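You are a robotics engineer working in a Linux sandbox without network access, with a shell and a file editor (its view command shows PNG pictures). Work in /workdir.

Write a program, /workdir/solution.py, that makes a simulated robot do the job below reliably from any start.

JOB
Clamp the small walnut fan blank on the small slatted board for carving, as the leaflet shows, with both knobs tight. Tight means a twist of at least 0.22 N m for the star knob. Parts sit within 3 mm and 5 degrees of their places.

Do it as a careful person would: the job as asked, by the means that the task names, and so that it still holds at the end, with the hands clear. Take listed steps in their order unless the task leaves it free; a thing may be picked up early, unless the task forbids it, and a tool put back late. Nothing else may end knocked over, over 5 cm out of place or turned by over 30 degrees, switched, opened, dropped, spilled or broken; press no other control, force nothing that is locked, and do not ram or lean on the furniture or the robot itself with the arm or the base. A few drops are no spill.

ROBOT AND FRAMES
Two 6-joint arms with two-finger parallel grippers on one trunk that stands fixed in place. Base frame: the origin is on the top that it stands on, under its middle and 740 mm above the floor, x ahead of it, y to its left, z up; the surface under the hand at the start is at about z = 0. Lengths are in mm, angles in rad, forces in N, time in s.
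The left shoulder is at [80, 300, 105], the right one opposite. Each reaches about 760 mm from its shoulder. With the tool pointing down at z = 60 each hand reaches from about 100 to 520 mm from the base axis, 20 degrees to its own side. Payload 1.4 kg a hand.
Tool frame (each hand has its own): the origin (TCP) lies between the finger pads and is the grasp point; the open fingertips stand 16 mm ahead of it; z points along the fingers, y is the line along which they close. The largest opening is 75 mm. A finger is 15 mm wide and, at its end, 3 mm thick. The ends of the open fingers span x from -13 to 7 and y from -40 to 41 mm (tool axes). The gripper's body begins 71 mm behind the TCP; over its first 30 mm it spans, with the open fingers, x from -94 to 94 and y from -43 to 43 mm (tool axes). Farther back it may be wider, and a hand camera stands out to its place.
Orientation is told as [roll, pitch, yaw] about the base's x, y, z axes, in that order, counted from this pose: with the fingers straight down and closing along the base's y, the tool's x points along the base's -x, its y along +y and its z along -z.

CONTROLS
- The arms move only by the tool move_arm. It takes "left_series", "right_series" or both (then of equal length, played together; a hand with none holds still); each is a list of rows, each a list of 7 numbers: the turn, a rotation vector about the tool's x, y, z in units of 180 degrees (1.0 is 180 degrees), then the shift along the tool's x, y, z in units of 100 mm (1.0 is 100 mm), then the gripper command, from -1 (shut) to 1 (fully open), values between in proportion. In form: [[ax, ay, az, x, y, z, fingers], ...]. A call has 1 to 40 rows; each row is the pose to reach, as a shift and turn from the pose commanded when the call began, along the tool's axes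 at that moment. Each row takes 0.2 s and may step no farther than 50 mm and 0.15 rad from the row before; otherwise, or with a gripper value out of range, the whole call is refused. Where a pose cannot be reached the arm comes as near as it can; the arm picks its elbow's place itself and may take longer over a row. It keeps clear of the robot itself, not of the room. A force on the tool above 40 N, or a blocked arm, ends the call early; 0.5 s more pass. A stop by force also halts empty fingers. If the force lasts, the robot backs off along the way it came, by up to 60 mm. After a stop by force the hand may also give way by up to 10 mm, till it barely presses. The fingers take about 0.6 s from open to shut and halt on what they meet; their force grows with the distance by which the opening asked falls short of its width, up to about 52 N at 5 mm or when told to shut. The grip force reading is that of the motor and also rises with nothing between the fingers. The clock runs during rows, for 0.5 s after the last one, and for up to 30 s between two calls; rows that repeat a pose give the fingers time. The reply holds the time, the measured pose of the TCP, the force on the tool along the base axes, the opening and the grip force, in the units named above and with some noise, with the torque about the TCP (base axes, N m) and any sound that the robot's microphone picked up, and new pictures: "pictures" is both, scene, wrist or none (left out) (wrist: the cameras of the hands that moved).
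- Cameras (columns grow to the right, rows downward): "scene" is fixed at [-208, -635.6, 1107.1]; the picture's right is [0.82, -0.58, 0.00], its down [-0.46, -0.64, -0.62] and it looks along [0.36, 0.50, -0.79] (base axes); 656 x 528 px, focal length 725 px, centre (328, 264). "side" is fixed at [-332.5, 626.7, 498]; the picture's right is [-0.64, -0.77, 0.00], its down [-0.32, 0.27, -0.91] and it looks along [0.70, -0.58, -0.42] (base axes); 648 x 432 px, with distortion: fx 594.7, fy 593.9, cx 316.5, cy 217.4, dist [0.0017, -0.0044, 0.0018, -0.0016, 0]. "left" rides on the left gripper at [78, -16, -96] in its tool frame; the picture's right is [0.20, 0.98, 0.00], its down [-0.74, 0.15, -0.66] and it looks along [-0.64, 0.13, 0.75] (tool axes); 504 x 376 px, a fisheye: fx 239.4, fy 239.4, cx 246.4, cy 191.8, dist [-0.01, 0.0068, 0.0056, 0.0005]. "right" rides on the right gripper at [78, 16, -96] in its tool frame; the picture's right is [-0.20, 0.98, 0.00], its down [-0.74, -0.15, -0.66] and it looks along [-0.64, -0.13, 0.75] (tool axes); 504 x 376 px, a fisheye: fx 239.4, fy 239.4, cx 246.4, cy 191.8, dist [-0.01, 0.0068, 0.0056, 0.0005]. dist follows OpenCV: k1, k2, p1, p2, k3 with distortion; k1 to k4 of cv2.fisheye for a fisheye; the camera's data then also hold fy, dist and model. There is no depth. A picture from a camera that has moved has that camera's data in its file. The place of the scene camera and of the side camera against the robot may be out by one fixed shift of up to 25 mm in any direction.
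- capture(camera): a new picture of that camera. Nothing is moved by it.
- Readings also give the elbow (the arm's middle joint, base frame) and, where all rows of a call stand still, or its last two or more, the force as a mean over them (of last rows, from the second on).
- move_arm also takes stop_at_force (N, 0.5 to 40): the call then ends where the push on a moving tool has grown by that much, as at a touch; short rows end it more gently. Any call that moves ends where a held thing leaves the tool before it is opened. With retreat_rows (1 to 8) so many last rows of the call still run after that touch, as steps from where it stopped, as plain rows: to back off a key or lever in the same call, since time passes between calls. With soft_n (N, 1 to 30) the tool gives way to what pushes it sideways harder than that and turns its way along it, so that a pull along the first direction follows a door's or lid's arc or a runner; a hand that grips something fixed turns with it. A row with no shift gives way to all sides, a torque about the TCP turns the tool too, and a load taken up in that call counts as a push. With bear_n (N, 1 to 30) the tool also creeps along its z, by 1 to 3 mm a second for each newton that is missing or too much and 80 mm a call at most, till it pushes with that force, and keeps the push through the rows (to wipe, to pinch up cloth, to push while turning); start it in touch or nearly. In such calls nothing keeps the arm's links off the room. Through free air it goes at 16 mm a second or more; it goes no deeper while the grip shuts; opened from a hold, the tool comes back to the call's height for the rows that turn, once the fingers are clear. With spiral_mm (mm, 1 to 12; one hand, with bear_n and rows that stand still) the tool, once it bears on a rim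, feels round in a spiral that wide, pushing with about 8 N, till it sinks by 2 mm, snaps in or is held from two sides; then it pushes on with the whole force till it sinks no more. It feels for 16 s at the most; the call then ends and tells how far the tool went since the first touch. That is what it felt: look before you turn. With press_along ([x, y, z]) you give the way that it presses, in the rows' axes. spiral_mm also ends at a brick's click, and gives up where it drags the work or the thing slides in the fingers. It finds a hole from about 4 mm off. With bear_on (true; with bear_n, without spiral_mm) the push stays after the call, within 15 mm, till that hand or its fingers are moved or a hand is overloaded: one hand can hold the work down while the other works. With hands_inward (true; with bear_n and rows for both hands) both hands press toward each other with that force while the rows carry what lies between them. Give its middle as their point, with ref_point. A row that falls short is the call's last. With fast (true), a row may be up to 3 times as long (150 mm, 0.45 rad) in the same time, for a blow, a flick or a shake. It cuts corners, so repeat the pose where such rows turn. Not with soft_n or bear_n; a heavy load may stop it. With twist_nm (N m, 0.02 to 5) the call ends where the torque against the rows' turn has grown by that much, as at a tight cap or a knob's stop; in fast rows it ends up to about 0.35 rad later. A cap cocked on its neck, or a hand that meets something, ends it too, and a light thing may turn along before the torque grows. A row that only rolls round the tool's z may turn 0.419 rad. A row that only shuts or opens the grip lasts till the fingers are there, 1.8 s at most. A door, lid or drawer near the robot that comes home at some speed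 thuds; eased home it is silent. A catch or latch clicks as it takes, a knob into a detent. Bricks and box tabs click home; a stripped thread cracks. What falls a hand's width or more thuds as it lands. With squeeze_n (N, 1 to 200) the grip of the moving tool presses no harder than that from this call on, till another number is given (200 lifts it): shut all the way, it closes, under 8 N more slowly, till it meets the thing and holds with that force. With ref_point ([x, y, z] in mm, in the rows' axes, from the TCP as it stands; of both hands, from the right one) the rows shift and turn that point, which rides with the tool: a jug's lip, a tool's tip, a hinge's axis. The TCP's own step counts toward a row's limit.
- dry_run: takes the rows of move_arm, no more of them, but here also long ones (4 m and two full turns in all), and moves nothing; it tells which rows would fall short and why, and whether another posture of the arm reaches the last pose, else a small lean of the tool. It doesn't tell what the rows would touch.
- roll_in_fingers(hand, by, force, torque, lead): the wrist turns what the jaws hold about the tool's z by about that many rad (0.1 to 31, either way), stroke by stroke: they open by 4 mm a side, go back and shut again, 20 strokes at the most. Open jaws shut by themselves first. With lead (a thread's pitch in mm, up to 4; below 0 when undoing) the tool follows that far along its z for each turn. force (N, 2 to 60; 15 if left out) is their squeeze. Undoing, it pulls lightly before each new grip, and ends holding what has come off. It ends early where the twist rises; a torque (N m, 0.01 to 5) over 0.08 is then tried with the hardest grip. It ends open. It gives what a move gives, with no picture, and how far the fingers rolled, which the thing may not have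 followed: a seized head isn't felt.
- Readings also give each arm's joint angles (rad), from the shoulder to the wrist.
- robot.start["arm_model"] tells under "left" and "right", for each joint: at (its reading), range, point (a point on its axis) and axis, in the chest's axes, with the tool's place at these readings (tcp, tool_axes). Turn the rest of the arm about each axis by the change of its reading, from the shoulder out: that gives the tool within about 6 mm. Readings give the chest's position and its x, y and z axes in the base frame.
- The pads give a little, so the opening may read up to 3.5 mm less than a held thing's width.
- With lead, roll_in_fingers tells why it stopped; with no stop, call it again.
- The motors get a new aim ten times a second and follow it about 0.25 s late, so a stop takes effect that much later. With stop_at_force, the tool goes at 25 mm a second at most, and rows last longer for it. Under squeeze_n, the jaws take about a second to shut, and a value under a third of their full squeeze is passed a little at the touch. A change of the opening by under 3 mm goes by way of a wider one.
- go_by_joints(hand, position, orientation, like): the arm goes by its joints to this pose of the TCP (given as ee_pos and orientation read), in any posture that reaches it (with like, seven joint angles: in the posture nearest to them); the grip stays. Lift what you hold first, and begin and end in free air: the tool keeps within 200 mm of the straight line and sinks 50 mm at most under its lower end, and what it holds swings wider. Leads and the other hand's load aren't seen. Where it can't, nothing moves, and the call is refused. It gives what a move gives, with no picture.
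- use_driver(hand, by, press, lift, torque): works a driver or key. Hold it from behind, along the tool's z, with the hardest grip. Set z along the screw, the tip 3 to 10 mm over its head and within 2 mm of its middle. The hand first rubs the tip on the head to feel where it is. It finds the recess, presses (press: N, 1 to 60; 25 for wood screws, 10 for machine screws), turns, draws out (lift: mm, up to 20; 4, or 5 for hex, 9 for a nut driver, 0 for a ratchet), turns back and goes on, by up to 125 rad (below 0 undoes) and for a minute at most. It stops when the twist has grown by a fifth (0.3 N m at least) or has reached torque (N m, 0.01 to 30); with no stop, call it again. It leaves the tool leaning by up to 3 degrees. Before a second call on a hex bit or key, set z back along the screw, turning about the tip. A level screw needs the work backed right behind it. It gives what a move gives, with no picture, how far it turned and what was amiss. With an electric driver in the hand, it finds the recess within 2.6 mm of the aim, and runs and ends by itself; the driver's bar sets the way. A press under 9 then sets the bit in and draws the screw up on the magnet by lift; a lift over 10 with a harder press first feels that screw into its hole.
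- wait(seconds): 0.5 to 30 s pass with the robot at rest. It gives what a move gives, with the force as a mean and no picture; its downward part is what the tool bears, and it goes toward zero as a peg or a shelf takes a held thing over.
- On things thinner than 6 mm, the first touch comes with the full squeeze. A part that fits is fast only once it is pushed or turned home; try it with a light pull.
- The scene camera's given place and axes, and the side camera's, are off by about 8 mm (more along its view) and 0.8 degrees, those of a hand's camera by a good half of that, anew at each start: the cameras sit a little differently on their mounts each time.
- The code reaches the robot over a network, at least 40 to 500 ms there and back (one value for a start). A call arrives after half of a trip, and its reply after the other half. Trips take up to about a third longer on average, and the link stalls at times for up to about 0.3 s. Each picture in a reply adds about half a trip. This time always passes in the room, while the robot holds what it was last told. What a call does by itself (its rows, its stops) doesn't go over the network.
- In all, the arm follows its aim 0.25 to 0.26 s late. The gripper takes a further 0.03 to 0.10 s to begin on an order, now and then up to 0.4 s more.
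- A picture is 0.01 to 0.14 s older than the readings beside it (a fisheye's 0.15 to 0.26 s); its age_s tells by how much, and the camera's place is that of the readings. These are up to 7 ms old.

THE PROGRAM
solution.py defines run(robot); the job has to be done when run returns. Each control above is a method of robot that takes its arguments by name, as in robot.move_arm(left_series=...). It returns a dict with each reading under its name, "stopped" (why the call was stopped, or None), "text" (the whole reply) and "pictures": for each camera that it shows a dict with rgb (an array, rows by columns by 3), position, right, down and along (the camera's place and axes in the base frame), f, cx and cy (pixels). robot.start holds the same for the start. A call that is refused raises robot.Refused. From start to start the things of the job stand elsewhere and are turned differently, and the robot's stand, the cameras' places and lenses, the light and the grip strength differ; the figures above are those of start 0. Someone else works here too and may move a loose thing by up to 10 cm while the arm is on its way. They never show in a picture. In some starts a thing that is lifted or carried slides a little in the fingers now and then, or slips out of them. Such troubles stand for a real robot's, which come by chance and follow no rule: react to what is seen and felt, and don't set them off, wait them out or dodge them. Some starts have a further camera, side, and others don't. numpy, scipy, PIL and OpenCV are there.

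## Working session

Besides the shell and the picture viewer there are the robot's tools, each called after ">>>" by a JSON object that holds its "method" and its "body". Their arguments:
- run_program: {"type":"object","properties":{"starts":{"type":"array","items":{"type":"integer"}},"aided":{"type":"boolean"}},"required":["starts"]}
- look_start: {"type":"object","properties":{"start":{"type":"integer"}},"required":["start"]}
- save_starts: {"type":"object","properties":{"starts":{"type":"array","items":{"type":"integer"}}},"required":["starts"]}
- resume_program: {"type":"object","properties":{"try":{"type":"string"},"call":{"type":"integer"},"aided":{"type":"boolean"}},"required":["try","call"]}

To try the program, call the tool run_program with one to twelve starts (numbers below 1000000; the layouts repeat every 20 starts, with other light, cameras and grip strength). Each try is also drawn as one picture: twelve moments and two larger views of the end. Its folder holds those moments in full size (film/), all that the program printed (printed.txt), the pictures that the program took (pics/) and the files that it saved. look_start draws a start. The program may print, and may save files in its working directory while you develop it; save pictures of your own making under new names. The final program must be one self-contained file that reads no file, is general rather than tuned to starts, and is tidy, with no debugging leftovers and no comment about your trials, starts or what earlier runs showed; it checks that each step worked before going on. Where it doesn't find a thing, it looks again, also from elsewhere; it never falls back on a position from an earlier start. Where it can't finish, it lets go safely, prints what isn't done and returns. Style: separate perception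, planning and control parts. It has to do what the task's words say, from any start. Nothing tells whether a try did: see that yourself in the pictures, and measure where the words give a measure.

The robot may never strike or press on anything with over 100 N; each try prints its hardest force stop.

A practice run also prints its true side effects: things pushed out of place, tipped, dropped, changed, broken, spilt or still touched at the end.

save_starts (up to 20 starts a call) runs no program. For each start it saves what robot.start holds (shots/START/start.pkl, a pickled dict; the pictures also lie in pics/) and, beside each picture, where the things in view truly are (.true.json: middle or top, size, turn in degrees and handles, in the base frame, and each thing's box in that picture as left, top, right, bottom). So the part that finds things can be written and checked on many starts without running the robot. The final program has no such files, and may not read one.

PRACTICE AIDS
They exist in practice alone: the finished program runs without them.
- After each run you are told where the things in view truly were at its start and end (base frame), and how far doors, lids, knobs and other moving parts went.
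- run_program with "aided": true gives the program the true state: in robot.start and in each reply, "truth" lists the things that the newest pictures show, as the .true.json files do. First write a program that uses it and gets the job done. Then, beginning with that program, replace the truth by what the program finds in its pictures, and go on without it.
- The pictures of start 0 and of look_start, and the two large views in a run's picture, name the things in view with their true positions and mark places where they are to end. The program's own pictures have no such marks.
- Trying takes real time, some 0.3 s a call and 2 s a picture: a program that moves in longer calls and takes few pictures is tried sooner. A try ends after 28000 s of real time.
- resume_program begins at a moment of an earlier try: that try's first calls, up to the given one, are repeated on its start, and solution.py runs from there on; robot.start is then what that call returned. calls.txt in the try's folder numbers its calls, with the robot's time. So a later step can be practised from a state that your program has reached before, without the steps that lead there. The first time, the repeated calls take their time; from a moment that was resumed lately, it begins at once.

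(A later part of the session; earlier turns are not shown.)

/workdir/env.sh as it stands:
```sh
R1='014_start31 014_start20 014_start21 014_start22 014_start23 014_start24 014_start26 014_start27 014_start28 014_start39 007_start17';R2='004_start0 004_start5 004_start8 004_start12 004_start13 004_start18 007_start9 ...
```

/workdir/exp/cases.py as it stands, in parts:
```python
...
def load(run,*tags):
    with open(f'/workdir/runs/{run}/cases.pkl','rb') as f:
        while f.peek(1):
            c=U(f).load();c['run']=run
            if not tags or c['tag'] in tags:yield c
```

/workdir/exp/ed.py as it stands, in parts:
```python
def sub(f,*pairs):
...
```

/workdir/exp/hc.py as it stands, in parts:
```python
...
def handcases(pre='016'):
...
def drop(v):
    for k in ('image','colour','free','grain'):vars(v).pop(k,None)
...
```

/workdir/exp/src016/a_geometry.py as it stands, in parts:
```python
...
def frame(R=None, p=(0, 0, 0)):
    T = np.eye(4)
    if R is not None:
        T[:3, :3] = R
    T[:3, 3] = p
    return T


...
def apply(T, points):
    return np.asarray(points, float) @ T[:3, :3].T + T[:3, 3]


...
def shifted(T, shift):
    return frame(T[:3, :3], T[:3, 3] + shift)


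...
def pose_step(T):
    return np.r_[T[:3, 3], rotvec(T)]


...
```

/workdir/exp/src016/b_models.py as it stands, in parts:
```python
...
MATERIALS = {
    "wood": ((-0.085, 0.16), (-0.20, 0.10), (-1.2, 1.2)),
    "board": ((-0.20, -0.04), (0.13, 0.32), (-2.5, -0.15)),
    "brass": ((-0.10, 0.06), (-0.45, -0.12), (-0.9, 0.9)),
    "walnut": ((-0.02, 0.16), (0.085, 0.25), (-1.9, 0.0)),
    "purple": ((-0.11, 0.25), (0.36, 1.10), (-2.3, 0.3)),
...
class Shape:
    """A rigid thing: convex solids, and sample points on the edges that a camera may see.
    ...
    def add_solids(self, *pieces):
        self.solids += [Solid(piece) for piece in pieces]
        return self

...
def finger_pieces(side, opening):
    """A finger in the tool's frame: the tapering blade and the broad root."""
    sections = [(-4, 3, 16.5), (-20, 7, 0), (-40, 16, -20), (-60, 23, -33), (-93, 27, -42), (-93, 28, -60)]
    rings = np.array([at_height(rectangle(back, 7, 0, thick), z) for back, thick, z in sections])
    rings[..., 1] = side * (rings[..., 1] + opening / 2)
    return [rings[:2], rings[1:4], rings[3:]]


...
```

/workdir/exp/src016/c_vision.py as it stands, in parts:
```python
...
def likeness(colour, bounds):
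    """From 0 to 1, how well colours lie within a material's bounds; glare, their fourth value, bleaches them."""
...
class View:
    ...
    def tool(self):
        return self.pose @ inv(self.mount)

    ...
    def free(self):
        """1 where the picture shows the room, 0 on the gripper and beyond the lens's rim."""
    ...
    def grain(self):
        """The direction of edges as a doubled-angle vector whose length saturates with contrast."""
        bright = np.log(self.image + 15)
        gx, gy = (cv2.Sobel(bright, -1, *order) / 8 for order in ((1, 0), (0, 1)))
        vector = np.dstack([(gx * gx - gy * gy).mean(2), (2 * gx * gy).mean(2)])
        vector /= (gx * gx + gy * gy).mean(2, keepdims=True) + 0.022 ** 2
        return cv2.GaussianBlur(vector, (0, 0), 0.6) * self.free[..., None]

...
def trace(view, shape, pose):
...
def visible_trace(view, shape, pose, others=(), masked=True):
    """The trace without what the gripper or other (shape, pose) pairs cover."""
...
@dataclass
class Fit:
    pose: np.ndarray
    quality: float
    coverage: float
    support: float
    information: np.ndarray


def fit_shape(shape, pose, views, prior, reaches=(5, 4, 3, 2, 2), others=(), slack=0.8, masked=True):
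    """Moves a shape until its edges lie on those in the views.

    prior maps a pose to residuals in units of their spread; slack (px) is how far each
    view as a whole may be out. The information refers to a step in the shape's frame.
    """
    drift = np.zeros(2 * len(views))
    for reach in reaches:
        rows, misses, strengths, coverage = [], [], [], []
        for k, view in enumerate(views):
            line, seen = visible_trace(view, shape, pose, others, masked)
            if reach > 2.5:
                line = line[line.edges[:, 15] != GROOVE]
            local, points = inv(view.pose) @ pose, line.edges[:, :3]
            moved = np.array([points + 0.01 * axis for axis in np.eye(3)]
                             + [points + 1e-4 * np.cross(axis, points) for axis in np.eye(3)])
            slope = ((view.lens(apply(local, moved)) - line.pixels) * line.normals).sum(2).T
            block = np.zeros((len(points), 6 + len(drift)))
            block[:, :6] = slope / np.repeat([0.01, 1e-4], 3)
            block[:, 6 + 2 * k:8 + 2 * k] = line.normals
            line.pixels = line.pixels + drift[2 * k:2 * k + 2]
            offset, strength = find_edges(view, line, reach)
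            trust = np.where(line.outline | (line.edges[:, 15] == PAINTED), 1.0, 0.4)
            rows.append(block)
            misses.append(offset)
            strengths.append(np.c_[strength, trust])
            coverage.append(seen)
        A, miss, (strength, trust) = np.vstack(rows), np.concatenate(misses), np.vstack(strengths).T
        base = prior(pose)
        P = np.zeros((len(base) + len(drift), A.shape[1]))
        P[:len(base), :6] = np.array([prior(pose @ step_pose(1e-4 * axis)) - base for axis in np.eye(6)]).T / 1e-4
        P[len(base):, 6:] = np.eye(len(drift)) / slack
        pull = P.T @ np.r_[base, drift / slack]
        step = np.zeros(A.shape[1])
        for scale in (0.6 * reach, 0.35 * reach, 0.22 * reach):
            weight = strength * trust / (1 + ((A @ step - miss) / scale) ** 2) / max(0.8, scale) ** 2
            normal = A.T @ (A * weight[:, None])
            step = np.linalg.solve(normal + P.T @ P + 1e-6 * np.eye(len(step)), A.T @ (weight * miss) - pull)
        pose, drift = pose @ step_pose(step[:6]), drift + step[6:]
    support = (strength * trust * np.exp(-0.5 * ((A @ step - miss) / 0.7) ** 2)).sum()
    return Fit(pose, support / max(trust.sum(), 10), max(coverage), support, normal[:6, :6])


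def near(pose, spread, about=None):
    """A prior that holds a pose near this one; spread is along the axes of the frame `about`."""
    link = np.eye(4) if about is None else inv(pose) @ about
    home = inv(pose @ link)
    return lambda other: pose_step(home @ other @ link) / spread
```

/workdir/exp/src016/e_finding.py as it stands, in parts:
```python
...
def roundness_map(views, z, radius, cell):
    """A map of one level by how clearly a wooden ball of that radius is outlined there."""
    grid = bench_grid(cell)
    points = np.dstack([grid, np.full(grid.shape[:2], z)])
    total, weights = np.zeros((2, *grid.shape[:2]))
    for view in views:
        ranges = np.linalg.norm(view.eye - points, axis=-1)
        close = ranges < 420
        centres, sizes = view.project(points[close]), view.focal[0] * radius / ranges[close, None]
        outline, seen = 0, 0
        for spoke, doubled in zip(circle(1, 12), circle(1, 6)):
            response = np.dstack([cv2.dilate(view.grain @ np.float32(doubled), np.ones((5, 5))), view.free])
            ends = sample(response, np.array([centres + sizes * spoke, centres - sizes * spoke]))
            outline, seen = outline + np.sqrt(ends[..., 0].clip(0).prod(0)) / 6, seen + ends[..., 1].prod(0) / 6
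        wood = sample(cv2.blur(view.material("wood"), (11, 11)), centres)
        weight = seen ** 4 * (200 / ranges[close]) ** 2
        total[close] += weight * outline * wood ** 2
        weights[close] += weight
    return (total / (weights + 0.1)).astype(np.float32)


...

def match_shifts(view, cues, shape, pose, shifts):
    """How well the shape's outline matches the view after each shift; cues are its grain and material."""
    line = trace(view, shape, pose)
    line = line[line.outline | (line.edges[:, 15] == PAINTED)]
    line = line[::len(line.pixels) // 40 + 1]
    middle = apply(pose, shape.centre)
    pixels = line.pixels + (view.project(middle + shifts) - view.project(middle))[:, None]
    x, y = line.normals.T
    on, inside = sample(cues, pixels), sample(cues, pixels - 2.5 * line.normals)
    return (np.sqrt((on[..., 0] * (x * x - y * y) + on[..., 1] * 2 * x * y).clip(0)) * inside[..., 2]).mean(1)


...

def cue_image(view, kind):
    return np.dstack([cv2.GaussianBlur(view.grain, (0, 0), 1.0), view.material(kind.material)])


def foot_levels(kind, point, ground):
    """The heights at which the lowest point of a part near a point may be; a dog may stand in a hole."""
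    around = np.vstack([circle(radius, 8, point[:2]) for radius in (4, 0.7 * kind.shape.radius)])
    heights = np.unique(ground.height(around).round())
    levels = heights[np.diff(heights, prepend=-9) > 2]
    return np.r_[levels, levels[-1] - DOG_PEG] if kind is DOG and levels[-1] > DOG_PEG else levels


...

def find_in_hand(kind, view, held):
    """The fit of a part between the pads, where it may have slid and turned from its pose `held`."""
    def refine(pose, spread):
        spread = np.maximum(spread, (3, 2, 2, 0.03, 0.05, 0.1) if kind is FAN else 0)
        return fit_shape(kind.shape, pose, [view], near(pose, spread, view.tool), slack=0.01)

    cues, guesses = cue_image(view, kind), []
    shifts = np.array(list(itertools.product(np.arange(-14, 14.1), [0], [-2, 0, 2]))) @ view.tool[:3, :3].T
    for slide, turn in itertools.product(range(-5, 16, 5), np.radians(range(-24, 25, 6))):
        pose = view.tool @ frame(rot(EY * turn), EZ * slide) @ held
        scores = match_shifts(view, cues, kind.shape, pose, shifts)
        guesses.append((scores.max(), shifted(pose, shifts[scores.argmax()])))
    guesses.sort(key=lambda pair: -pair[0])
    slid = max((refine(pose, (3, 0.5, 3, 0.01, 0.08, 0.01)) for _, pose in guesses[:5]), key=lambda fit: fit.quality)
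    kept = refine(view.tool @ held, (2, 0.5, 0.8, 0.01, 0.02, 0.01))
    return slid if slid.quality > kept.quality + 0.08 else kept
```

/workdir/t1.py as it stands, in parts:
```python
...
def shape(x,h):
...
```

```bash
cd /workdir && . ./env.sh && PYTHONPATH=exp python3 - <<'E'
from ed import sub
sub('e_finding.py',('def find_in_hand',None),'''def slid_poses(kind, view, held, fingers):
    """The likeliest poses of a part that may have slid and turned between the pads."""
    cues, guesses = cue_image(view, kind, masked=False), []
    shifts = np.array(list(itertools.product(np.arange(-12, 12.1), [0], [-2, 0, 2]))) @ view.tool[:3, :3].T
    for slide, turn in itertools.product(range(-5, 16, 5), np.radians(range(-24, 25, 6))):
        pose = view.tool @ frame(rot(EY * turn), EZ * slide) @ held
        scores = match_shifts(view, cues, kind.shape, pose, shifts, fingers)
        guesses.append((scores.max() - 0.1 * abs(turn), shifted(pose, shifts[scores.argmax()])))
    return [pose for _, pose in sorted(guesses, key=lambda pair: -pair[0])[:5]]


def find_in_hand(kind, view, held):
    """The fit of a part that was gripped in the pose `held`, and whether it has clearly slid since."""
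    pieces = [piece for side in (1, -1) for piece in finger_pieces(side, view.opening + 4)]
    fingers = [(Shape().add_solids(*pieces), view.tool)]

    def refine(pose, turning):
        prior = near(pose, (2, 0.7, 2, 0.015, turning, 0.02), view.tool)
        return fit_shape(kind.shape, pose, [view], prior, others=fingers, slack=0.01, masked=False)

    kept = refine(view.tool @ held, 0.02)
    slid = max((refine(pose, 0.05) for pose in slid_poses(kind, view, held, fingers)), key=lambda fit: fit.rough_quality)
    global DBG;DBG=kept,slid
    return (slid, True) if slid.rough_quality > kept.rough_quality + 0.12 else (kept, False)
''',
'def match_shifts(view, cues, shape, pose, shifts):','def match_shifts(view, cues, shape, pose, shifts, others=()):',
'''    line = trace(view, shape, pose)
    line = line[line.outline''','''    line, _ = visible_trace(view, shape, pose, others, masked=False)
    line = line[line.outline''',
'''* inside[..., 2]).mean(1)''','''* inside[..., 2]).sum(1) / max(len(x), 1)''',
('def cue_image','def foot_levels'),'''def cue_image(view, kind, masked=True):
    cues = np.dstack([cv2.GaussianBlur(view.grain, (0, 0), 1.0), likeness(view.colour, np.float32(MATERIALS[kind.material]))])
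    return cues * view.free[..., None] if masked else cues


''','cv2.dilate(view.grain @ np.float32(doubled), np.ones((5, 5)))','cv2.dilate(view.grain @ np.float32(doubled) * view.free, np.ones((5, 5)))')
sub('c_vision.py','return cv2.GaussianBlur(vector, (0, 0), 0.6) * self.free[..., None]','return cv2.GaussianBlur(vector, (0, 0), 0.6)',
'''class Fit:
    pose: np.ndarray
    quality: float
    coverage: float
''','''class Fit:
    """support counts the edge points that were met; the qualities are shares of all, met closely or roughly."""
    pose: np.ndarray
    quality: float
    rough_quality: float
''','rows, misses, strengths, coverage = [], [], [], []','rows, misses, strengths = [], [], []','line, seen = visible_trace','line, _ = visible_trace',
'            coverage.append(seen)\n','',
('    support = (strength','def near'),'''    support, rough = ((strength * trust * np.exp(-0.5 * ((A @ step - miss) / width) ** 2)).sum() for width in (0.7, 1.8))
    return Fit(pose, support / max(trust.sum(), 10), rough / max(trust.sum(), 10), support, normal[:6, :6])


''')
E
cat > t29.py <<'E'
import sys;sys.path.insert(0,'exp')
from hc import *
import e_finding as EF
rng=np.random.default_rng(int(sys.argv[1]));out=[]
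def dist(k,a,b):return np.linalg.norm(apply(a,k.shape.vertices)-apply(b,k.shape.vertices),axis=1).mean()
for c in handcases()[int(sys.argv[1])::2]:
    k,v,_=c['args'];h=c['first'];find_in_hand(k,v,h);good,s=EF.DBG
    def rec(tag,kept,s,h):
        st=pose_step(inv(v.tool)@s.pose@inv(h))
        out.append((k.name,tag,c['run'][9:]+','+str(c['n']),dist(k,kept.pose,good.pose),dist(k,s.pose,good.pose),kept.quality,s.quality,kept.rough_quality,s.rough_quality,kept.support,s.support,np.linalg.norm(st[:3]),abs(st[4])))
    rec(0,good,s,h)
    d=(-v.tool[2,:3]*rng.uniform(3,9)+rng.normal(0,1.5,3))*[1,0,1]
    h2=inv(frame(rot(EY*rng.normal(0,.09)),d))@inv(v.tool)@good.pose;find_in_hand(k,v,h2);rec(1,*EF.DBG,h2);drop(v)
pickle.dump(out,open(f'v/t29_{sys.argv[1]}.pkl','wb'))
E
cat > t30.py <<'E'
import pickle,numpy as np
np.set_printoptions(precision=2,suppress=True,linewidth=170)
R=pickle.load(open('v/t29_0.pkl','rb'))+pickle.load(open('v/t29_1.pkl','rb'))
for k in sorted({r[0] for r in R}):
    a=np.array([r[3:] for r in R if r[0]==k and r[1]==0]);b=np.array([r[3:] for r in R if r[0]==k and r[1]==1])
    f=a[a[:,1]>2.5];t=b[b[:,0]>2.5]
    print(k,len(a),'false cands',len(f),'need',len(t),'slid right',(t[:,1]<2.5).sum(),'better',(t[:,1]<t[:,0]).sum(),'median errs',np.median(t[:,:2],0))
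    for n,g in (('q',lambda x:x[:,3]-x[:,2]),('rough',lambda x:x[:,5]-x[:,4]),('sup',lambda x:np.log(x[:,7]/x[:,6])),('rsup',lambda x:np.log(x[:,7]/x[:,3]*x[:,5]/(x[:,6]/x[:,2]*x[:,4])))):
        print('  ',n,'false top',np.sort(g(f))[-5:],'true pct',np.percentile(g(t),[10,30,50,70,90]))
E
time (python3 t29.py 0 & python3 t29.py 1; wait); python3 t30.py
```

```text
bench dog 76 false cands 36 need 54 slid right 25 better 40 median errs [5.42 2.58]
   q false top [0.19 0.22 0.22 0.27 0.39] true pct [0.03 0.14 0.21 0.3  0.4 ]
   rough false top [0.1  0.13 0.13 0.2  0.26] true pct [0.03 0.14 0.22 0.3  0.4 ]
   sup false top [0.37 0.39 0.43 0.57 0.82] true pct [0.03 0.22 0.37 0.56 0.86]
   rsup false top [0.23 0.24 0.26 0.38 0.42] true pct [-0.01  0.17  0.28  0.42  0.74]
clamp 39 false cands 6 need 26 slid right 24 better 25 median errs [6.25 0.62]
   q false top [-0.14 -0.04  0.04  0.16  0.22] true pct [0.08 0.2  0.36 0.45 0.52]
   rough false top [-0.03  0.01  0.05  0.19  0.22] true pct [0.07 0.19 0.36 0.46 0.57]
   sup false top [-0.31 -0.24 -0.12  0.21  0.54] true pct [0.17 0.33 0.73 0.94 1.31]
   rsup false top [-0.1  -0.05  0.01  0.18  0.48] true pct [0.1  0.26 0.66 0.86 1.06]
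fan blank 35 false cands 3 need 26 slid right 24 better 24 median errs [6.69 0.13]
   q false top [-0.27 -0.13 -0.07] true pct [0.21 0.31 0.42 0.5  0.57]
   rough false top [-0.14 -0.03  0.01] true pct [0.14 0.21 0.33 0.42 0.53]
   sup false top [-0.41 -0.36 -0.3 ] true pct [0.38 0.59 0.71 0.99 1.29]
   rsup false top [-0.19 -0.17 -0.1 ] true pct [0.23 0.34 0.47 0.66 0.92]
star knob 39 false cands 1 need 26 slid right 23 better 24 median errs [5.92 0.62]
   q false top [-0.04] true pct [0.16 0.26 0.32 0.35 0.42]
   rough false top [0.09] true pct [0.16 0.29 0.32 0.35 0.43]
   sup false top [-0.1] true pct [0.42 0.65 0.89 1.01 1.18]
   rsup false top [0.21] true pct [0.31 0.59 0.7  0.78 0.91]
real	0m52.340s
user	1m16.746s
sys	0m1.768s
```

```bash
cd /workdir && wc -l src/*.py && ls exp | head -80
```

```text
   139 src/a_geometry.py
   321 src/b_models.py
   234 src/c_vision.py
   176 src/d_calibration.py
   385 src/e_finding.py
   120 src/f_routes.py
   223 src/g_grasps.py
   161 src/h_control.py
   193 src/i_survey.py
   231 src/j_handling.py
   147 src/k_job.py
  2330 total
__pycache__
base.py
bfit.py
cal.py
cal2.py
cam0.py
cases.py
dev.py
e1.py
e2.py
e3.py
e4.py
ed.py
fake.py
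harness.py
hc.py
poses.py
prep.py
src007
src012
src016
trial1.py
trial2.py
truecam.py
vis.py
ws.py
```

```bash
cd /workdir && cat src/j_handling.py
```

```text
from i_survey import *

# =============================================================================
# The job: handling one part
# =============================================================================

SNUG_TWIST, TIGHT_TWIST = 0.2, 0.5


class Handling:
    """One arm at work on one part. held is the part's pose in the tool's frame while it is gripped."""

    def __init__(self, shop, hand, part, grasp):
        self.shop, self.arm, self.part, self.kind, self.grasp = shop, shop.use(hand), part, part.kind, grasp
        self.held = self.origin = None

    @property
    def gripping(self):
        return self.held is not None and -5 < self.arm.opening - self.grasp.width < 3

    def tool_for(self, pose, height=0.0):
        return shifted(pose @ inv(self.held), EZ * height)

    def height_over(self, pose):
        return (self.arm.tool @ self.held - pose)[2, 3]

    def check_grip(self):
        self.part.pose = self.arm.tool @ self.held
        if not self.gripping:
            raise Mishap(f"the {self.kind.name} is not between the fingers as it should be")

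    def sight(self, pose, views, spread):
        """The part's pose as the hand sees it from close by."""
        fit = refine_part(self.kind, pose, views, self.shop.things(self.part), spread)
        if fit.quality < (0.36 if self.kind is DOG else 0.48) and not self.part.failed_picks:
            raise Mishap(f"the {self.kind.name} is not where it was")
        self.part.pose = fit.pose
        return fit.pose

    def grip(self, pose, opening):
        shop, arm = self.shop, self.arm
        shop.travel(arm, arm.model.joints(shifted(pose @ self.grasp.tool, EZ * HOVER)), shop.terrain(), opening)
        above = shop.look(arm)
        if self.part.place is not None:
            shop.anchor(arm, above)
        pose = self.sight(pose, [above], (4, 4, 0.7, 0.01, 0.01, 0.1))
        for height in (22, 7, 0, 0, 0):
            too_high = arm.steer(shifted(pose @ self.grasp.tool, EZ * height))[2]
            if height == 0 and too_high < 2.5:
                break
        if too_high > 5:
            raise Mishap(f"the fingers met something beside the {self.kind.name}")
        beside = shop.look(arm)
        pose = self.sight(pose, [above, beside], (2, 2, 1, 0.02, 0.02, 0.05))
        # The closing pads centre the part and square it up; the rest of its offset stays.
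        offset = pose_step(inv(beside.tool) @ pose @ self.grasp.tool) * [1, 0, 1, 0, 1, 0]
        self.held = step_pose(offset) @ inv(self.grasp.tool)
        arm.set_opening(0)
        self.check_grip()

    def pick(self, pose, opening):
        try:
            self.grip(pose, opening)
            self.origin = self.part.pose
            self.arm.move_to(self.tool_for(self.origin, HOVER), 10)
            self.check_grip()
        except Mishap:
            self.part.failed_picks += (pose @ self.grasp.tool,)
            raise
        self.part.failed_picks = ()

    def carry(self, pose):
        goal = self.arm.model.joints(self.tool_for(pose, HOVER))
        self.shop.travel(self.arm, goal, self.shop.terrain(self.part), load=apply(self.held, self.kind.shape.edges[::3, :3]))

    def review(self, over_board):
        """Looks how the part sits in the fingers."""
        view = self.shop.look(self.arm)
        self.check_grip()
        if over_board:
            self.shop.anchor(self.arm, view)
        fit = find_in_hand(self.kind, view, self.held)
        if fit.quality > 0.3:
            self.held = inv(view.tool) @ fit.pose

    def release(self):
        """Opens the fingers and draws the hand straight up."""
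        arm = self.arm
        self.part.pose, self.held = arm.tool @ self.held, None
        arm.set_opening(opening_for(self.grasp.width, RELEASE_GAP))
        arm.rise(HOVER)

    def set_down(self, pose):
        self.carry(pose)
        self.review(False)
        for height in (14, 6, -1):
            self.arm.steer(self.tool_for(pose, height), 6)
        self.check_grip()
        self.release()

    def line_up(self, goal):
        """Brings the part to just above the point where it meets the board's fittings."""
        arm, entry = self.arm, self.kind.entry
        arm.steer(self.tool_for(goal, entry + 14))
        self.review(True)
        for _ in range(3):
            arm.steer(self.tool_for(goal, entry + 8))
            if np.linalg.norm(arm.steer(self.tool_for(goal, entry + 2.5))[:2]) < 0.9:
                break
            arm.move_to(self.tool_for(goal, entry + 14))

    def slip_on(self, goal):
        """Lowers the part with a light push, feels round if it rests on a rim, and tells whether it is down."""
        arm, entry = self.arm, self.kind.entry
        self.line_up(goal)
        arm.move_to(self.tool_for(goal, entry - 13), 3)
        if self.height_over(goal) > entry - 3:
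            arm.feel_for_hole()
        if self.height_over(goal) < entry - 3:
            arm.move_to(self.tool_for(goal, -8), 4)
        self.check_grip()
        return self.height_over(goal) < 4

    def slip_in_fan(self, goal):
        """Takes the blank past the dogs' tops on the fence's side, then down along the dogs, and centres it."""
        arm, toward_dogs = self.arm, goal[:3, 1]
        self.line_up(shifted(goal, -2 * toward_dogs))
        for height, shift in ((15, -2), (14, 4), (4, 3), (-7, 1)):
            arm.move_to(self.tool_for(shifted(goal, shift * toward_dogs), height), 3)
        self.check_grip()
        if self.height_over(goal) > 4:
            return False
        for _ in range(3):
            arm.ease()
            self.review(True)
            if abs(apply(inv(goal) @ arm.tool @ self.held, FAN.shape.centre)[0]) < 1.2:
                break
            for height in (7, 1.5, 7, -3):
                arm.steer(self.tool_for(goal, height), 4)
        return self.height_over(goal) < 4

    def turn_about(self, axis, tool, start, end):
        """Swings a tool pose, given in the frame `axis`, about that frame's z."""
        turns = np.linspace(start, end, int(abs(end - start) / 0.135) + 2)[1:]
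        self.arm.play([self.arm.aim_for(axis @ flat_pose(0, 0, turn) @ tool) for turn in turns])

    def start_thread(self, goal, span):
        """Turns the knob on to the stud's end, and tells by a light pull whether the thread has taken."""
        self.line_up(goal)
        pressed = shifted(goal, EZ * (self.kind.entry - 5))
        self.arm.move_to(self.tool_for(pressed), 3)
        self.turn_about(pressed, inv(self.held), 0, -span)
        turned = goal @ flat_pose(0, 0, -span)
        height = self.height_over(goal)
        self.arm.move_to(self.tool_for(turned, height + 6), 3)
        self.check_grip()
        if self.height_over(goal) < height + 2.5:
            self.arm.move_to(self.tool_for(turned, height), 3)
            return True
        return False

    def fit(self, goal):
        """Takes the part to its place on the board and lets it go there."""
        attempt = self.slip_in_fan if self.kind is FAN else self.slip_on
        if self.kind is KNOB:
            last, first = widest_stroke(self.arm.model, self.shop.terrain(self.part), goal, self.grasp.tool)
            goal, attempt = goal @ flat_pose(0, 0, first), partial(self.start_thread, span=first - last)
        place = inv(self.shop.board) @ goal
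        for _ in range(4):
            self.carry(self.shop.board @ place)
            self.review(True)
            if attempt(self.shop.board @ place):
                self.arm.ease()
                return self.release()
            self.arm.rise(HOVER - self.height_over(goal))
        raise Mishap(f"the {self.kind.name} does not go into its place")

    def wind(self, seat, start, end):
        """Turns the gripped knob in short steps until it is tight, or else to the stroke's end; returns its turn."""
        turn, twist = start, 0.0
        while turn > end + 0.01 and not self.part.tight:
            step = min(np.radians(8 if twist > SNUG_TWIST else 24), turn - end)
            self.turn_about(shifted(seat, -1.5 * EZ), self.grasp.tool, turn, turn - step)
            turn, twist = turn - step, self.arm.twist
            if twist > TIGHT_TWIST:
                self.arm.rest()
                self.part.tight = self.arm.twist > TIGHT_TWIST - 0.05
        return turn

    def tighten(self, seat, stroke):
        """Screws a started knob down, stroke by stroke, until it takes the twist."""
        arm, first = self.arm, stroke.last + stroke.span
        heading = yaw_of(inv(seat) @ self.part.pose)
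        start = first - (first - heading) % LOBE
        self.grip(self.part.pose @ flat_pose(0, 0, start - heading), STROKE_OPENING)
        arm.lead, to_go = np.zeros(6), 2 * np.pi * (FREE_THREAD / THREAD_PITCH + 1.5)
        while True:
            to_go -= start - self.wind(seat, start, stroke.last)
            if self.part.tight or to_go < 0:
                break
            arm.set_opening(STROKE_OPENING)
            self.turn_about(seat, self.grasp.tool, stroke.last, start := first)
            arm.set_opening(0)
            self.check_grip()
        self.release()
        self.part.pose[:3, 3] = (self.shop.board @ KNOB.places[self.part.place])[:3, 3]
        if not self.part.tight:
            raise Mishap("the star knob turns without getting tight")

    def back_out(self):
        """Ends the work after a mishap, with the hand empty and clear of things."""
        if self.gripping and self.origin is not None:
            origin, self.origin = self.origin, None
            try:
                self.arm.rise(min(HOVER, STUD_TOP + 10 - self.lowest_point()))
                self.set_down(origin)
            except Mishap:
                self.lower_until_touch()
        if self.held is not None:
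            self.release()
        tool, points = self.arm.tool[None], gripper_points(self.arm.hand, round(self.arm.opening))
        self.arm.rise(min(HOVER, 12 - self.shop.terrain().headroom(tool, points, (12,))[0, 0]))

    def lowest_point(self):
        return apply(self.arm.tool @ self.held, self.kind.shape.vertices)[:, 2].min()

    def lower_until_touch(self):
        if self.gripping:
            pose = self.arm.tool @ self.held
            gap = self.shop.terrain(self.part).headroom(pose[None], self.kind.shape.edges[:, :3], (0,))[0, 0]
            self.arm.glide(shifted(self.arm.aim, -EZ * max(gap, 0)), 6, may_stop=True)
```

```bash
cd /workdir && cat src/k_job.py src/i_survey.py
```

```text
from j_handling import *

# =============================================================================
# The job: its steps in the leaflet's order
# =============================================================================

STEPS = (DOG, FAN, CLAMP, KNOB)
MOST_MISHAPS, MOST_ROUNDS = 12, 60


class Job:
    def __init__(self, robot):
        self.shop = Workshop(robot)
        self.handling = self.unsure = None

    def open_places(self, kind):
        return [k for k in range(len(kind.places))
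                if not any(part.kind is kind and part.place == k for part in self.shop.parts)]

    def sits_well(self, part, views):
        """Measures a fitted part, and tells whether it is in its place."""
        kind, place = part.kind, self.shop.board @ part.kind.places[part.place]
        spread = (2, 2, 0.7, 0.01, 0.01, 0.1) if len(views) == 1 else (3, 3, 3, 0.05, 0.05, 0.1)
        fit = refine_part(kind, part.pose, views, self.shop.things(part), spread)
        if fit.quality < 0.4 or not in_place(kind, fit.pose, place, FREE_THREAD if kind is KNOB and not part.tight else 0):
            return False
        part.pose = fit.pose
        return True

    def confirm(self, part, arm):
        """Checks the part that the hand has just let go of on the board."""
        view = self.shop.look(arm)
        self.shop.anchor(arm, view)
        if not self.sits_well(part, [view]) and not self.sits_well(part, self.shop.board_views(part.centre)):
            part.place, part.tight = None, False
            raise Mishap(f"the {part.kind.name} does not sit in its place")

    def locate(self, part):
        """Finds a part whose pose is in doubt; it may turn out to be in a place of its kind."""
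        shop, kind = self.shop, part.kind
        if part.place is not None and self.sits_well(part, shop.board_views(part.centre)):
            return
        part.place, part.tight = None, False
        shop.search(part)
        for k in self.open_places(kind):
            if in_place(kind, part.pose, shop.board @ kind.places[k], FREE_THREAD if kind is KNOB else 0):
                part.place = k

    def move_part(self, kind):
        """Fits one part of a kind, or else sets one down where it can be taken up for fitting."""
        shop, places = self.shop, self.open_places(kind)
        loose = [part for part in shop.parts if part.kind is kind and part.place is None]
        if all(part.pose is None for part in loose):
            return self.locate(loose[0])
        goals = [shop.board @ kind.places[k] for k in places]
        part, transfer = plan_transfer({
            part: TransferPlanner(shop.calibration.arms, shop.terrain(part), kind, part.pose, goals, part.failed_picks)
            for part in loose if part.pose is not None})
        self.unsure = part
        if np.isinf(transfer.cost):
            raise Mishap(f"no way to get hold of the {kind.name}")
        self.handling = Handling(shop, transfer.hand, part, transfer.grasp)
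        self.handling.pick(transfer.start, transfer.opening)
        if transfer.goal is None:
            self.handling.set_down(transfer.end)
            return
        self.handling.fit(transfer.end)
        part.place = places[transfer.goal]
        self.confirm(part, self.handling.arm)
        self.unsure = None

    def tighten(self, knob):
        shop = self.shop
        seat = shifted(shop.board @ KNOB.places[knob.place], EZ * FREE_THREAD / 2)
        stroke = plan_stroke(shop.calibration.arms, shop.terrain(knob), seat)
        self.unsure = knob
        if stroke.span == 0:
            raise Mishap("no room to turn the star knob")
        self.handling = Handling(shop, stroke.hand, knob, stroke.grasp)
        self.handling.tighten(seat, stroke)
        self.confirm(knob, self.handling.arm)
        self.unsure = None

    def inspect(self):
        """Looks over all that has been fitted."""
        shop = self.shop
        views = shop.board_views(apply(shop.board, EZ * BOARD_TOP), (240, 280, 340))
        for part in shop.parts:
            if part.place is not None and not self.sits_well(part, views):
                self.locate(part)

    def undone(self):
        parts = self.shop.parts
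        return ([f"{part.kind.name} not fitted" for part in parts if part.place is None]
                + ["star knob not tight" for part in parts if part.kind is KNOB and not part.tight])

    def free_hand(self):
        handling, self.handling = self.handling, None
        if handling:
            handling.back_out()

    def advance(self):
        """Does the next thing that needs doing, and tells whether the job is finished."""
        shop = self.shop
        self.free_hand()
        started = [part for part in shop.parts if part.kind is KNOB and part.place is not None and not part.tight]
        kind = next((kind for kind in STEPS if self.open_places(kind)), None)
        if not shop.surveyed:
            shop.survey()
        elif self.unsure:
            part, self.unsure = self.unsure, None
            self.locate(part)
        elif started and kind in (KNOB, None):
            self.tighten(started[0])
        elif kind:
            self.move_part(kind)
            if kind is CLAMP and not self.open_places(CLAMP):
                self.inspect()
        else:
            self.inspect()
            return not self.undone()
        return False

    def work(self):
        mishaps = 0
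        for _ in range(MOST_ROUNDS):
            try:
                if mishaps == MOST_MISHAPS or self.advance():
                    break
            except Mishap as mishap:
                mishaps += 1
                print(f"Setback: {mishap}")

    def withdraw(self):
        for action in (self.free_hand, *(partial(self.shop.park, arm) for arm in self.shop.arms.values())):
            try:
                action()
            except Mishap as mishap:
                print(f"Setback while withdrawing: {mishap}")


def run(robot):
    job = Job(robot)
    job.work()
    job.withdraw()
    undone = job.undone()
    print(f"Not done: {'; '.join(undone)}." if undone else "The blank is clamped and both knobs are tight.")
from h_control import *

# =============================================================================
# The job: looking round
# =============================================================================

# Joint angles of the left arm; the right arm mirrors them.
SURVEY = np.array([[0.5, 0.2, 1.25, 1.5, 0, 0], [-0.1, 0.24, 1.26, 1.5, 0, 0], [-0.7, 0.27, 1.28, 1.5, 0, 0],
                   [-1.0, 0.1, 1.52, 1.5, 0, 0], [-0.7, -0.3, 1.92, 1.5, 0, 0], [0.1, -0.3, 1.92, 1.5, 0, 0],
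                   [0.9, -0.3, 1.92, 1.5, 0, 0]])
OUTSKIRTS = [np.array([x, y * side, 20]) for x, y in ((120, 120), (150, 520), (480, 480), (500, 150)) for side in (1, -1)]


@dataclass(eq=False)
class Part:
    """pose is None while its whereabouts are unknown; place numbers its place once it is fitted."""
    kind: Kind
    pose: np.ndarray = None
    place: int = None
    tight: bool = False
    failed_picks: tuple = ()

    @property
    def centre(self):
        return apply(self.pose, self.kind.shape.centre)


class Workshop:
    """The robot's arms, and what they have found out about the bench."""

    def __init__(self, robot):
        self.calibration = Calibration({hand: read_joints(robot.start, hand) for hand in HANDS})
        self.arms = {hand: Arm(robot, self.calibration.arms[hand]) for hand in HANDS}
        self.bench_colours = dict.fromkeys(HANDS)
        self.fixtures = [(ROBOT_STANDS, np.eye(4))]
        self.cloth = 0.0
        self.parts = [Part(kind) for kind in (FAN, DOG, CLAMP, KNOB) for _ in kind.places]
        self.surveyed = False

    @property
    def board(self):
        return self.calibration.board

    def things(self, without=None):
        return [(part.kind.shape, part.pose) for part in self.parts if part.pose is not None and part is not without]

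    def terrain(self, without=None):
        return Terrain(self.fixtures + [(BOARD, self.board)] + self.things(without), self.cloth)

    def travel(self, arm, goal, terrain, opening=None, load=np.zeros((0, 3))):
        points = np.vstack([gripper_points(arm.hand, round(opening or arm.opening)), load])
        route = plan_route(arm.model, inverse(arm.hand, arm.aim), goal, terrain, points)
        if route is None:
            raise Mishap(f"no free way for the {arm.hand} arm")
        arm.follow(route, opening)

    def park(self, arm):
        if np.abs(arm.joints - mirrored(PARK, arm.hand)).max() > 0.1:
            self.travel(arm, mirrored(PARK, arm.hand), self.terrain())

    def use(self, hand):
        """One arm, with the other out of its way."""
        idle = self.arms[OTHER_HAND[hand]]
        self.park(idle)
        idle.aim_known = False
        return self.arms[hand]

    def look(self, arm):
        view = self.calibration.place(arm.photograph(self.bench_colours[arm.hand]))
        view.pose = arm.trim @ view.pose
        return view

    def anchor(self, arm, view):
        """Corrects a view, and the arm in its present posture, by the board; tells whether that was seen."""
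        sighting = (sight_board(view, self.board, (1.5, 0.004), self.things(), (5, 3, 2, 2))
                    or sight_board(view, self.board, (6, 0.03), self.things(), (14, 10, 7, 5, 3, 2, 2)))
        if sighting is None:
            return False
        seen = view.pose @ sighting.board
        if np.abs(apply(seen, BOARD.vertices) - apply(self.board, BOARD.vertices))[:, :2].max() > 5:
            self.calibration.board = flat_pose(*seen[:2, 3], yaw_of(seen))
            self.follow_board()
        pose = self.board @ inv(sighting.board)
        arm.trim, view.pose = pose @ inv(view.pose) @ arm.trim, pose
        return True

    def follow_board(self):
        for part in self.parts:
            if part.place is not None:
                part.pose = self.board @ part.kind.places[part.place]

    def look_round(self, point, count, distances=(220, 260, 320)):
        """Yields the arm and its view from each of several sides of a point."""
        terrain = self.terrain()
        terrain.heights = terrain.heights.clip(DOG_LENGTH)
        for hand in sorted(HANDS, key=lambda hand: abs(np.linalg.norm((point - ARM_BASE[hand])[:2]) - 280)):
            if viewpoints := plan_viewpoints(self.arms[hand].model, terrain, point, distances, count):
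                arm = self.use(hand)
                for joints in sorted(viewpoints, key=lambda q: q[5]):
                    self.travel(arm, joints, terrain, FULL_OPENING)
                    yield arm, self.look(arm)
                return

    def board_views(self, point, distances=(200, 240, 300)):
        """Views of a point over the board, each corrected by the board."""
        views = [view for arm, view in self.look_round(point, 3, distances) if self.anchor(arm, view)]
        if not views:
            self.surveyed = False
            raise Mishap("the slatted board is not where it was")
        return views

    def sweep(self, arm):
        views = []
        for joints in mirrored(SURVEY, arm.hand):
            arm.follow(np.linspace(inverse(arm.hand, arm.aim), joints, 12), FULL_OPENING)
            views.append(self.look(arm))
        arm.follow(np.linspace(inverse(arm.hand, arm.aim), mirrored(PARK, arm.hand), 12))
        return views

    def calibrate(self):
        views = []
        for arm in self.arms.values():
            arm.follow(np.linspace(arm.joints - [0, 0.12, 0, 0.05, 0, 0], mirrored(PARK, arm.hand), 12), FULL_OPENING)
        for hand, arm in self.arms.items():
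            own = self.sweep(arm)
            self.bench_colours[hand] = bench_colour([view.picture for view in own])
            for view in own:
                view.bench = self.bench_colours[hand]
            self.calibration.measure_mount(own)
            views += own
        if not find_board(self.calibration, [self.calibration.place(view) for view in views]):
            raise Mishap("the slatted board is not in sight")
        leaflet = find_leaflet([self.calibration.place(view) for view in views], [(BOARD, self.board)])
        over_board = np.linalg.norm(Terrain.GRID - self.board[:2, 3], axis=-1) < 220
        terrain = Terrain(self.fixtures + leaflet, np.where(over_board, 80, 150))
        for hand, arm in self.arms.items():
            known = [s.view.joints for s in self.calibration.sightings if s.view.hand == hand]
            viewpoints = plan_viewpoints(arm.model, terrain, apply(self.board, EZ * BOARD_TOP), (240, 290, 340, 400), 5, known)
            for joints in sorted(viewpoints, key=lambda q: q[5]):
                self.travel(arm, joints, terrain)
                views.append(self.look(arm))
                if sighting := sight_board(views[-1], align_board(views[-1], self.board), (10, 0.04)):
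                    self.calibration.sightings.append(sighting)
                    self.calibration.solve((30, 10))
            self.travel(arm, mirrored(PARK, hand), terrain)
        self.calibration.solve()
        return [self.calibration.place(view) for view in views]

    def survey(self):
        self.fixtures = self.fixtures[:1]
        views = self.calibrate()
        self.follow_board()
        self.fixtures += find_leaflet(views, [(BOARD, self.board)])
        self.cloth = find_cloth(views, self.fixtures)
        self.fixtures += find_trays(views, self.fixtures + [(BOARD, self.board)])
        for kind in (FAN, CLAMP, KNOB, DOG):
            if missing := [part for part in self.parts if part.kind is kind and part.pose is None]:
                for part, pose in zip(missing, find_parts(kind, views, self.terrain(), self.things(), len(missing))):
                    part.pose = pose
        self.surveyed = True

    def find_near(self, kind, point, within, doubted):
        views = [view for _, view in self.look_round(np.r_[point[:2], 20], 4)]
        poses = find_parts(kind, views, self.terrain(), self.things() + doubted, 1, point, within) if views else []
        return poses[0] if poses else None

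    def find_anywhere(self, kind, doubted):
        for arm in self.arms.values():
            self.park(arm)
        views = [view for arm in self.arms.values() for view in self.sweep(arm)]
        points = [point for point in likely_points(kind, views, self.terrain()) if vacant(point, self.things() + doubted)]
        for point in points[:4] + OUTSKIRTS:
            if (pose := self.find_near(kind, point, 180, doubted)) is not None:
                return pose
        return None

    def search(self, part):
        """Finds a part anew: first round where it was last, then all over the bench.

        What has eluded the fingers time after time may be no part at all, and is passed over for once.
        """
        kind, last, part.pose = part.kind, part.pose, None
        doubted = [(kind.shape, last)] if last is not None and len(part.failed_picks) == 3 else []
        if last is not None:
            part.pose = self.find_near(kind, apply(last, kind.shape.centre), 200, doubted)
        if part.pose is None:
            part.pose = self.find_anywhere(kind, doubted)
        if part.pose is None and doubted:
            part.pose = last
        if part.pose is None:
            raise Mishap(f"a {kind.name} is nowhere to be seen")
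        if last is None or np.linalg.norm(part.centre - apply(last, kind.shape.centre)) > 6:
            part.failed_picks = ()
```

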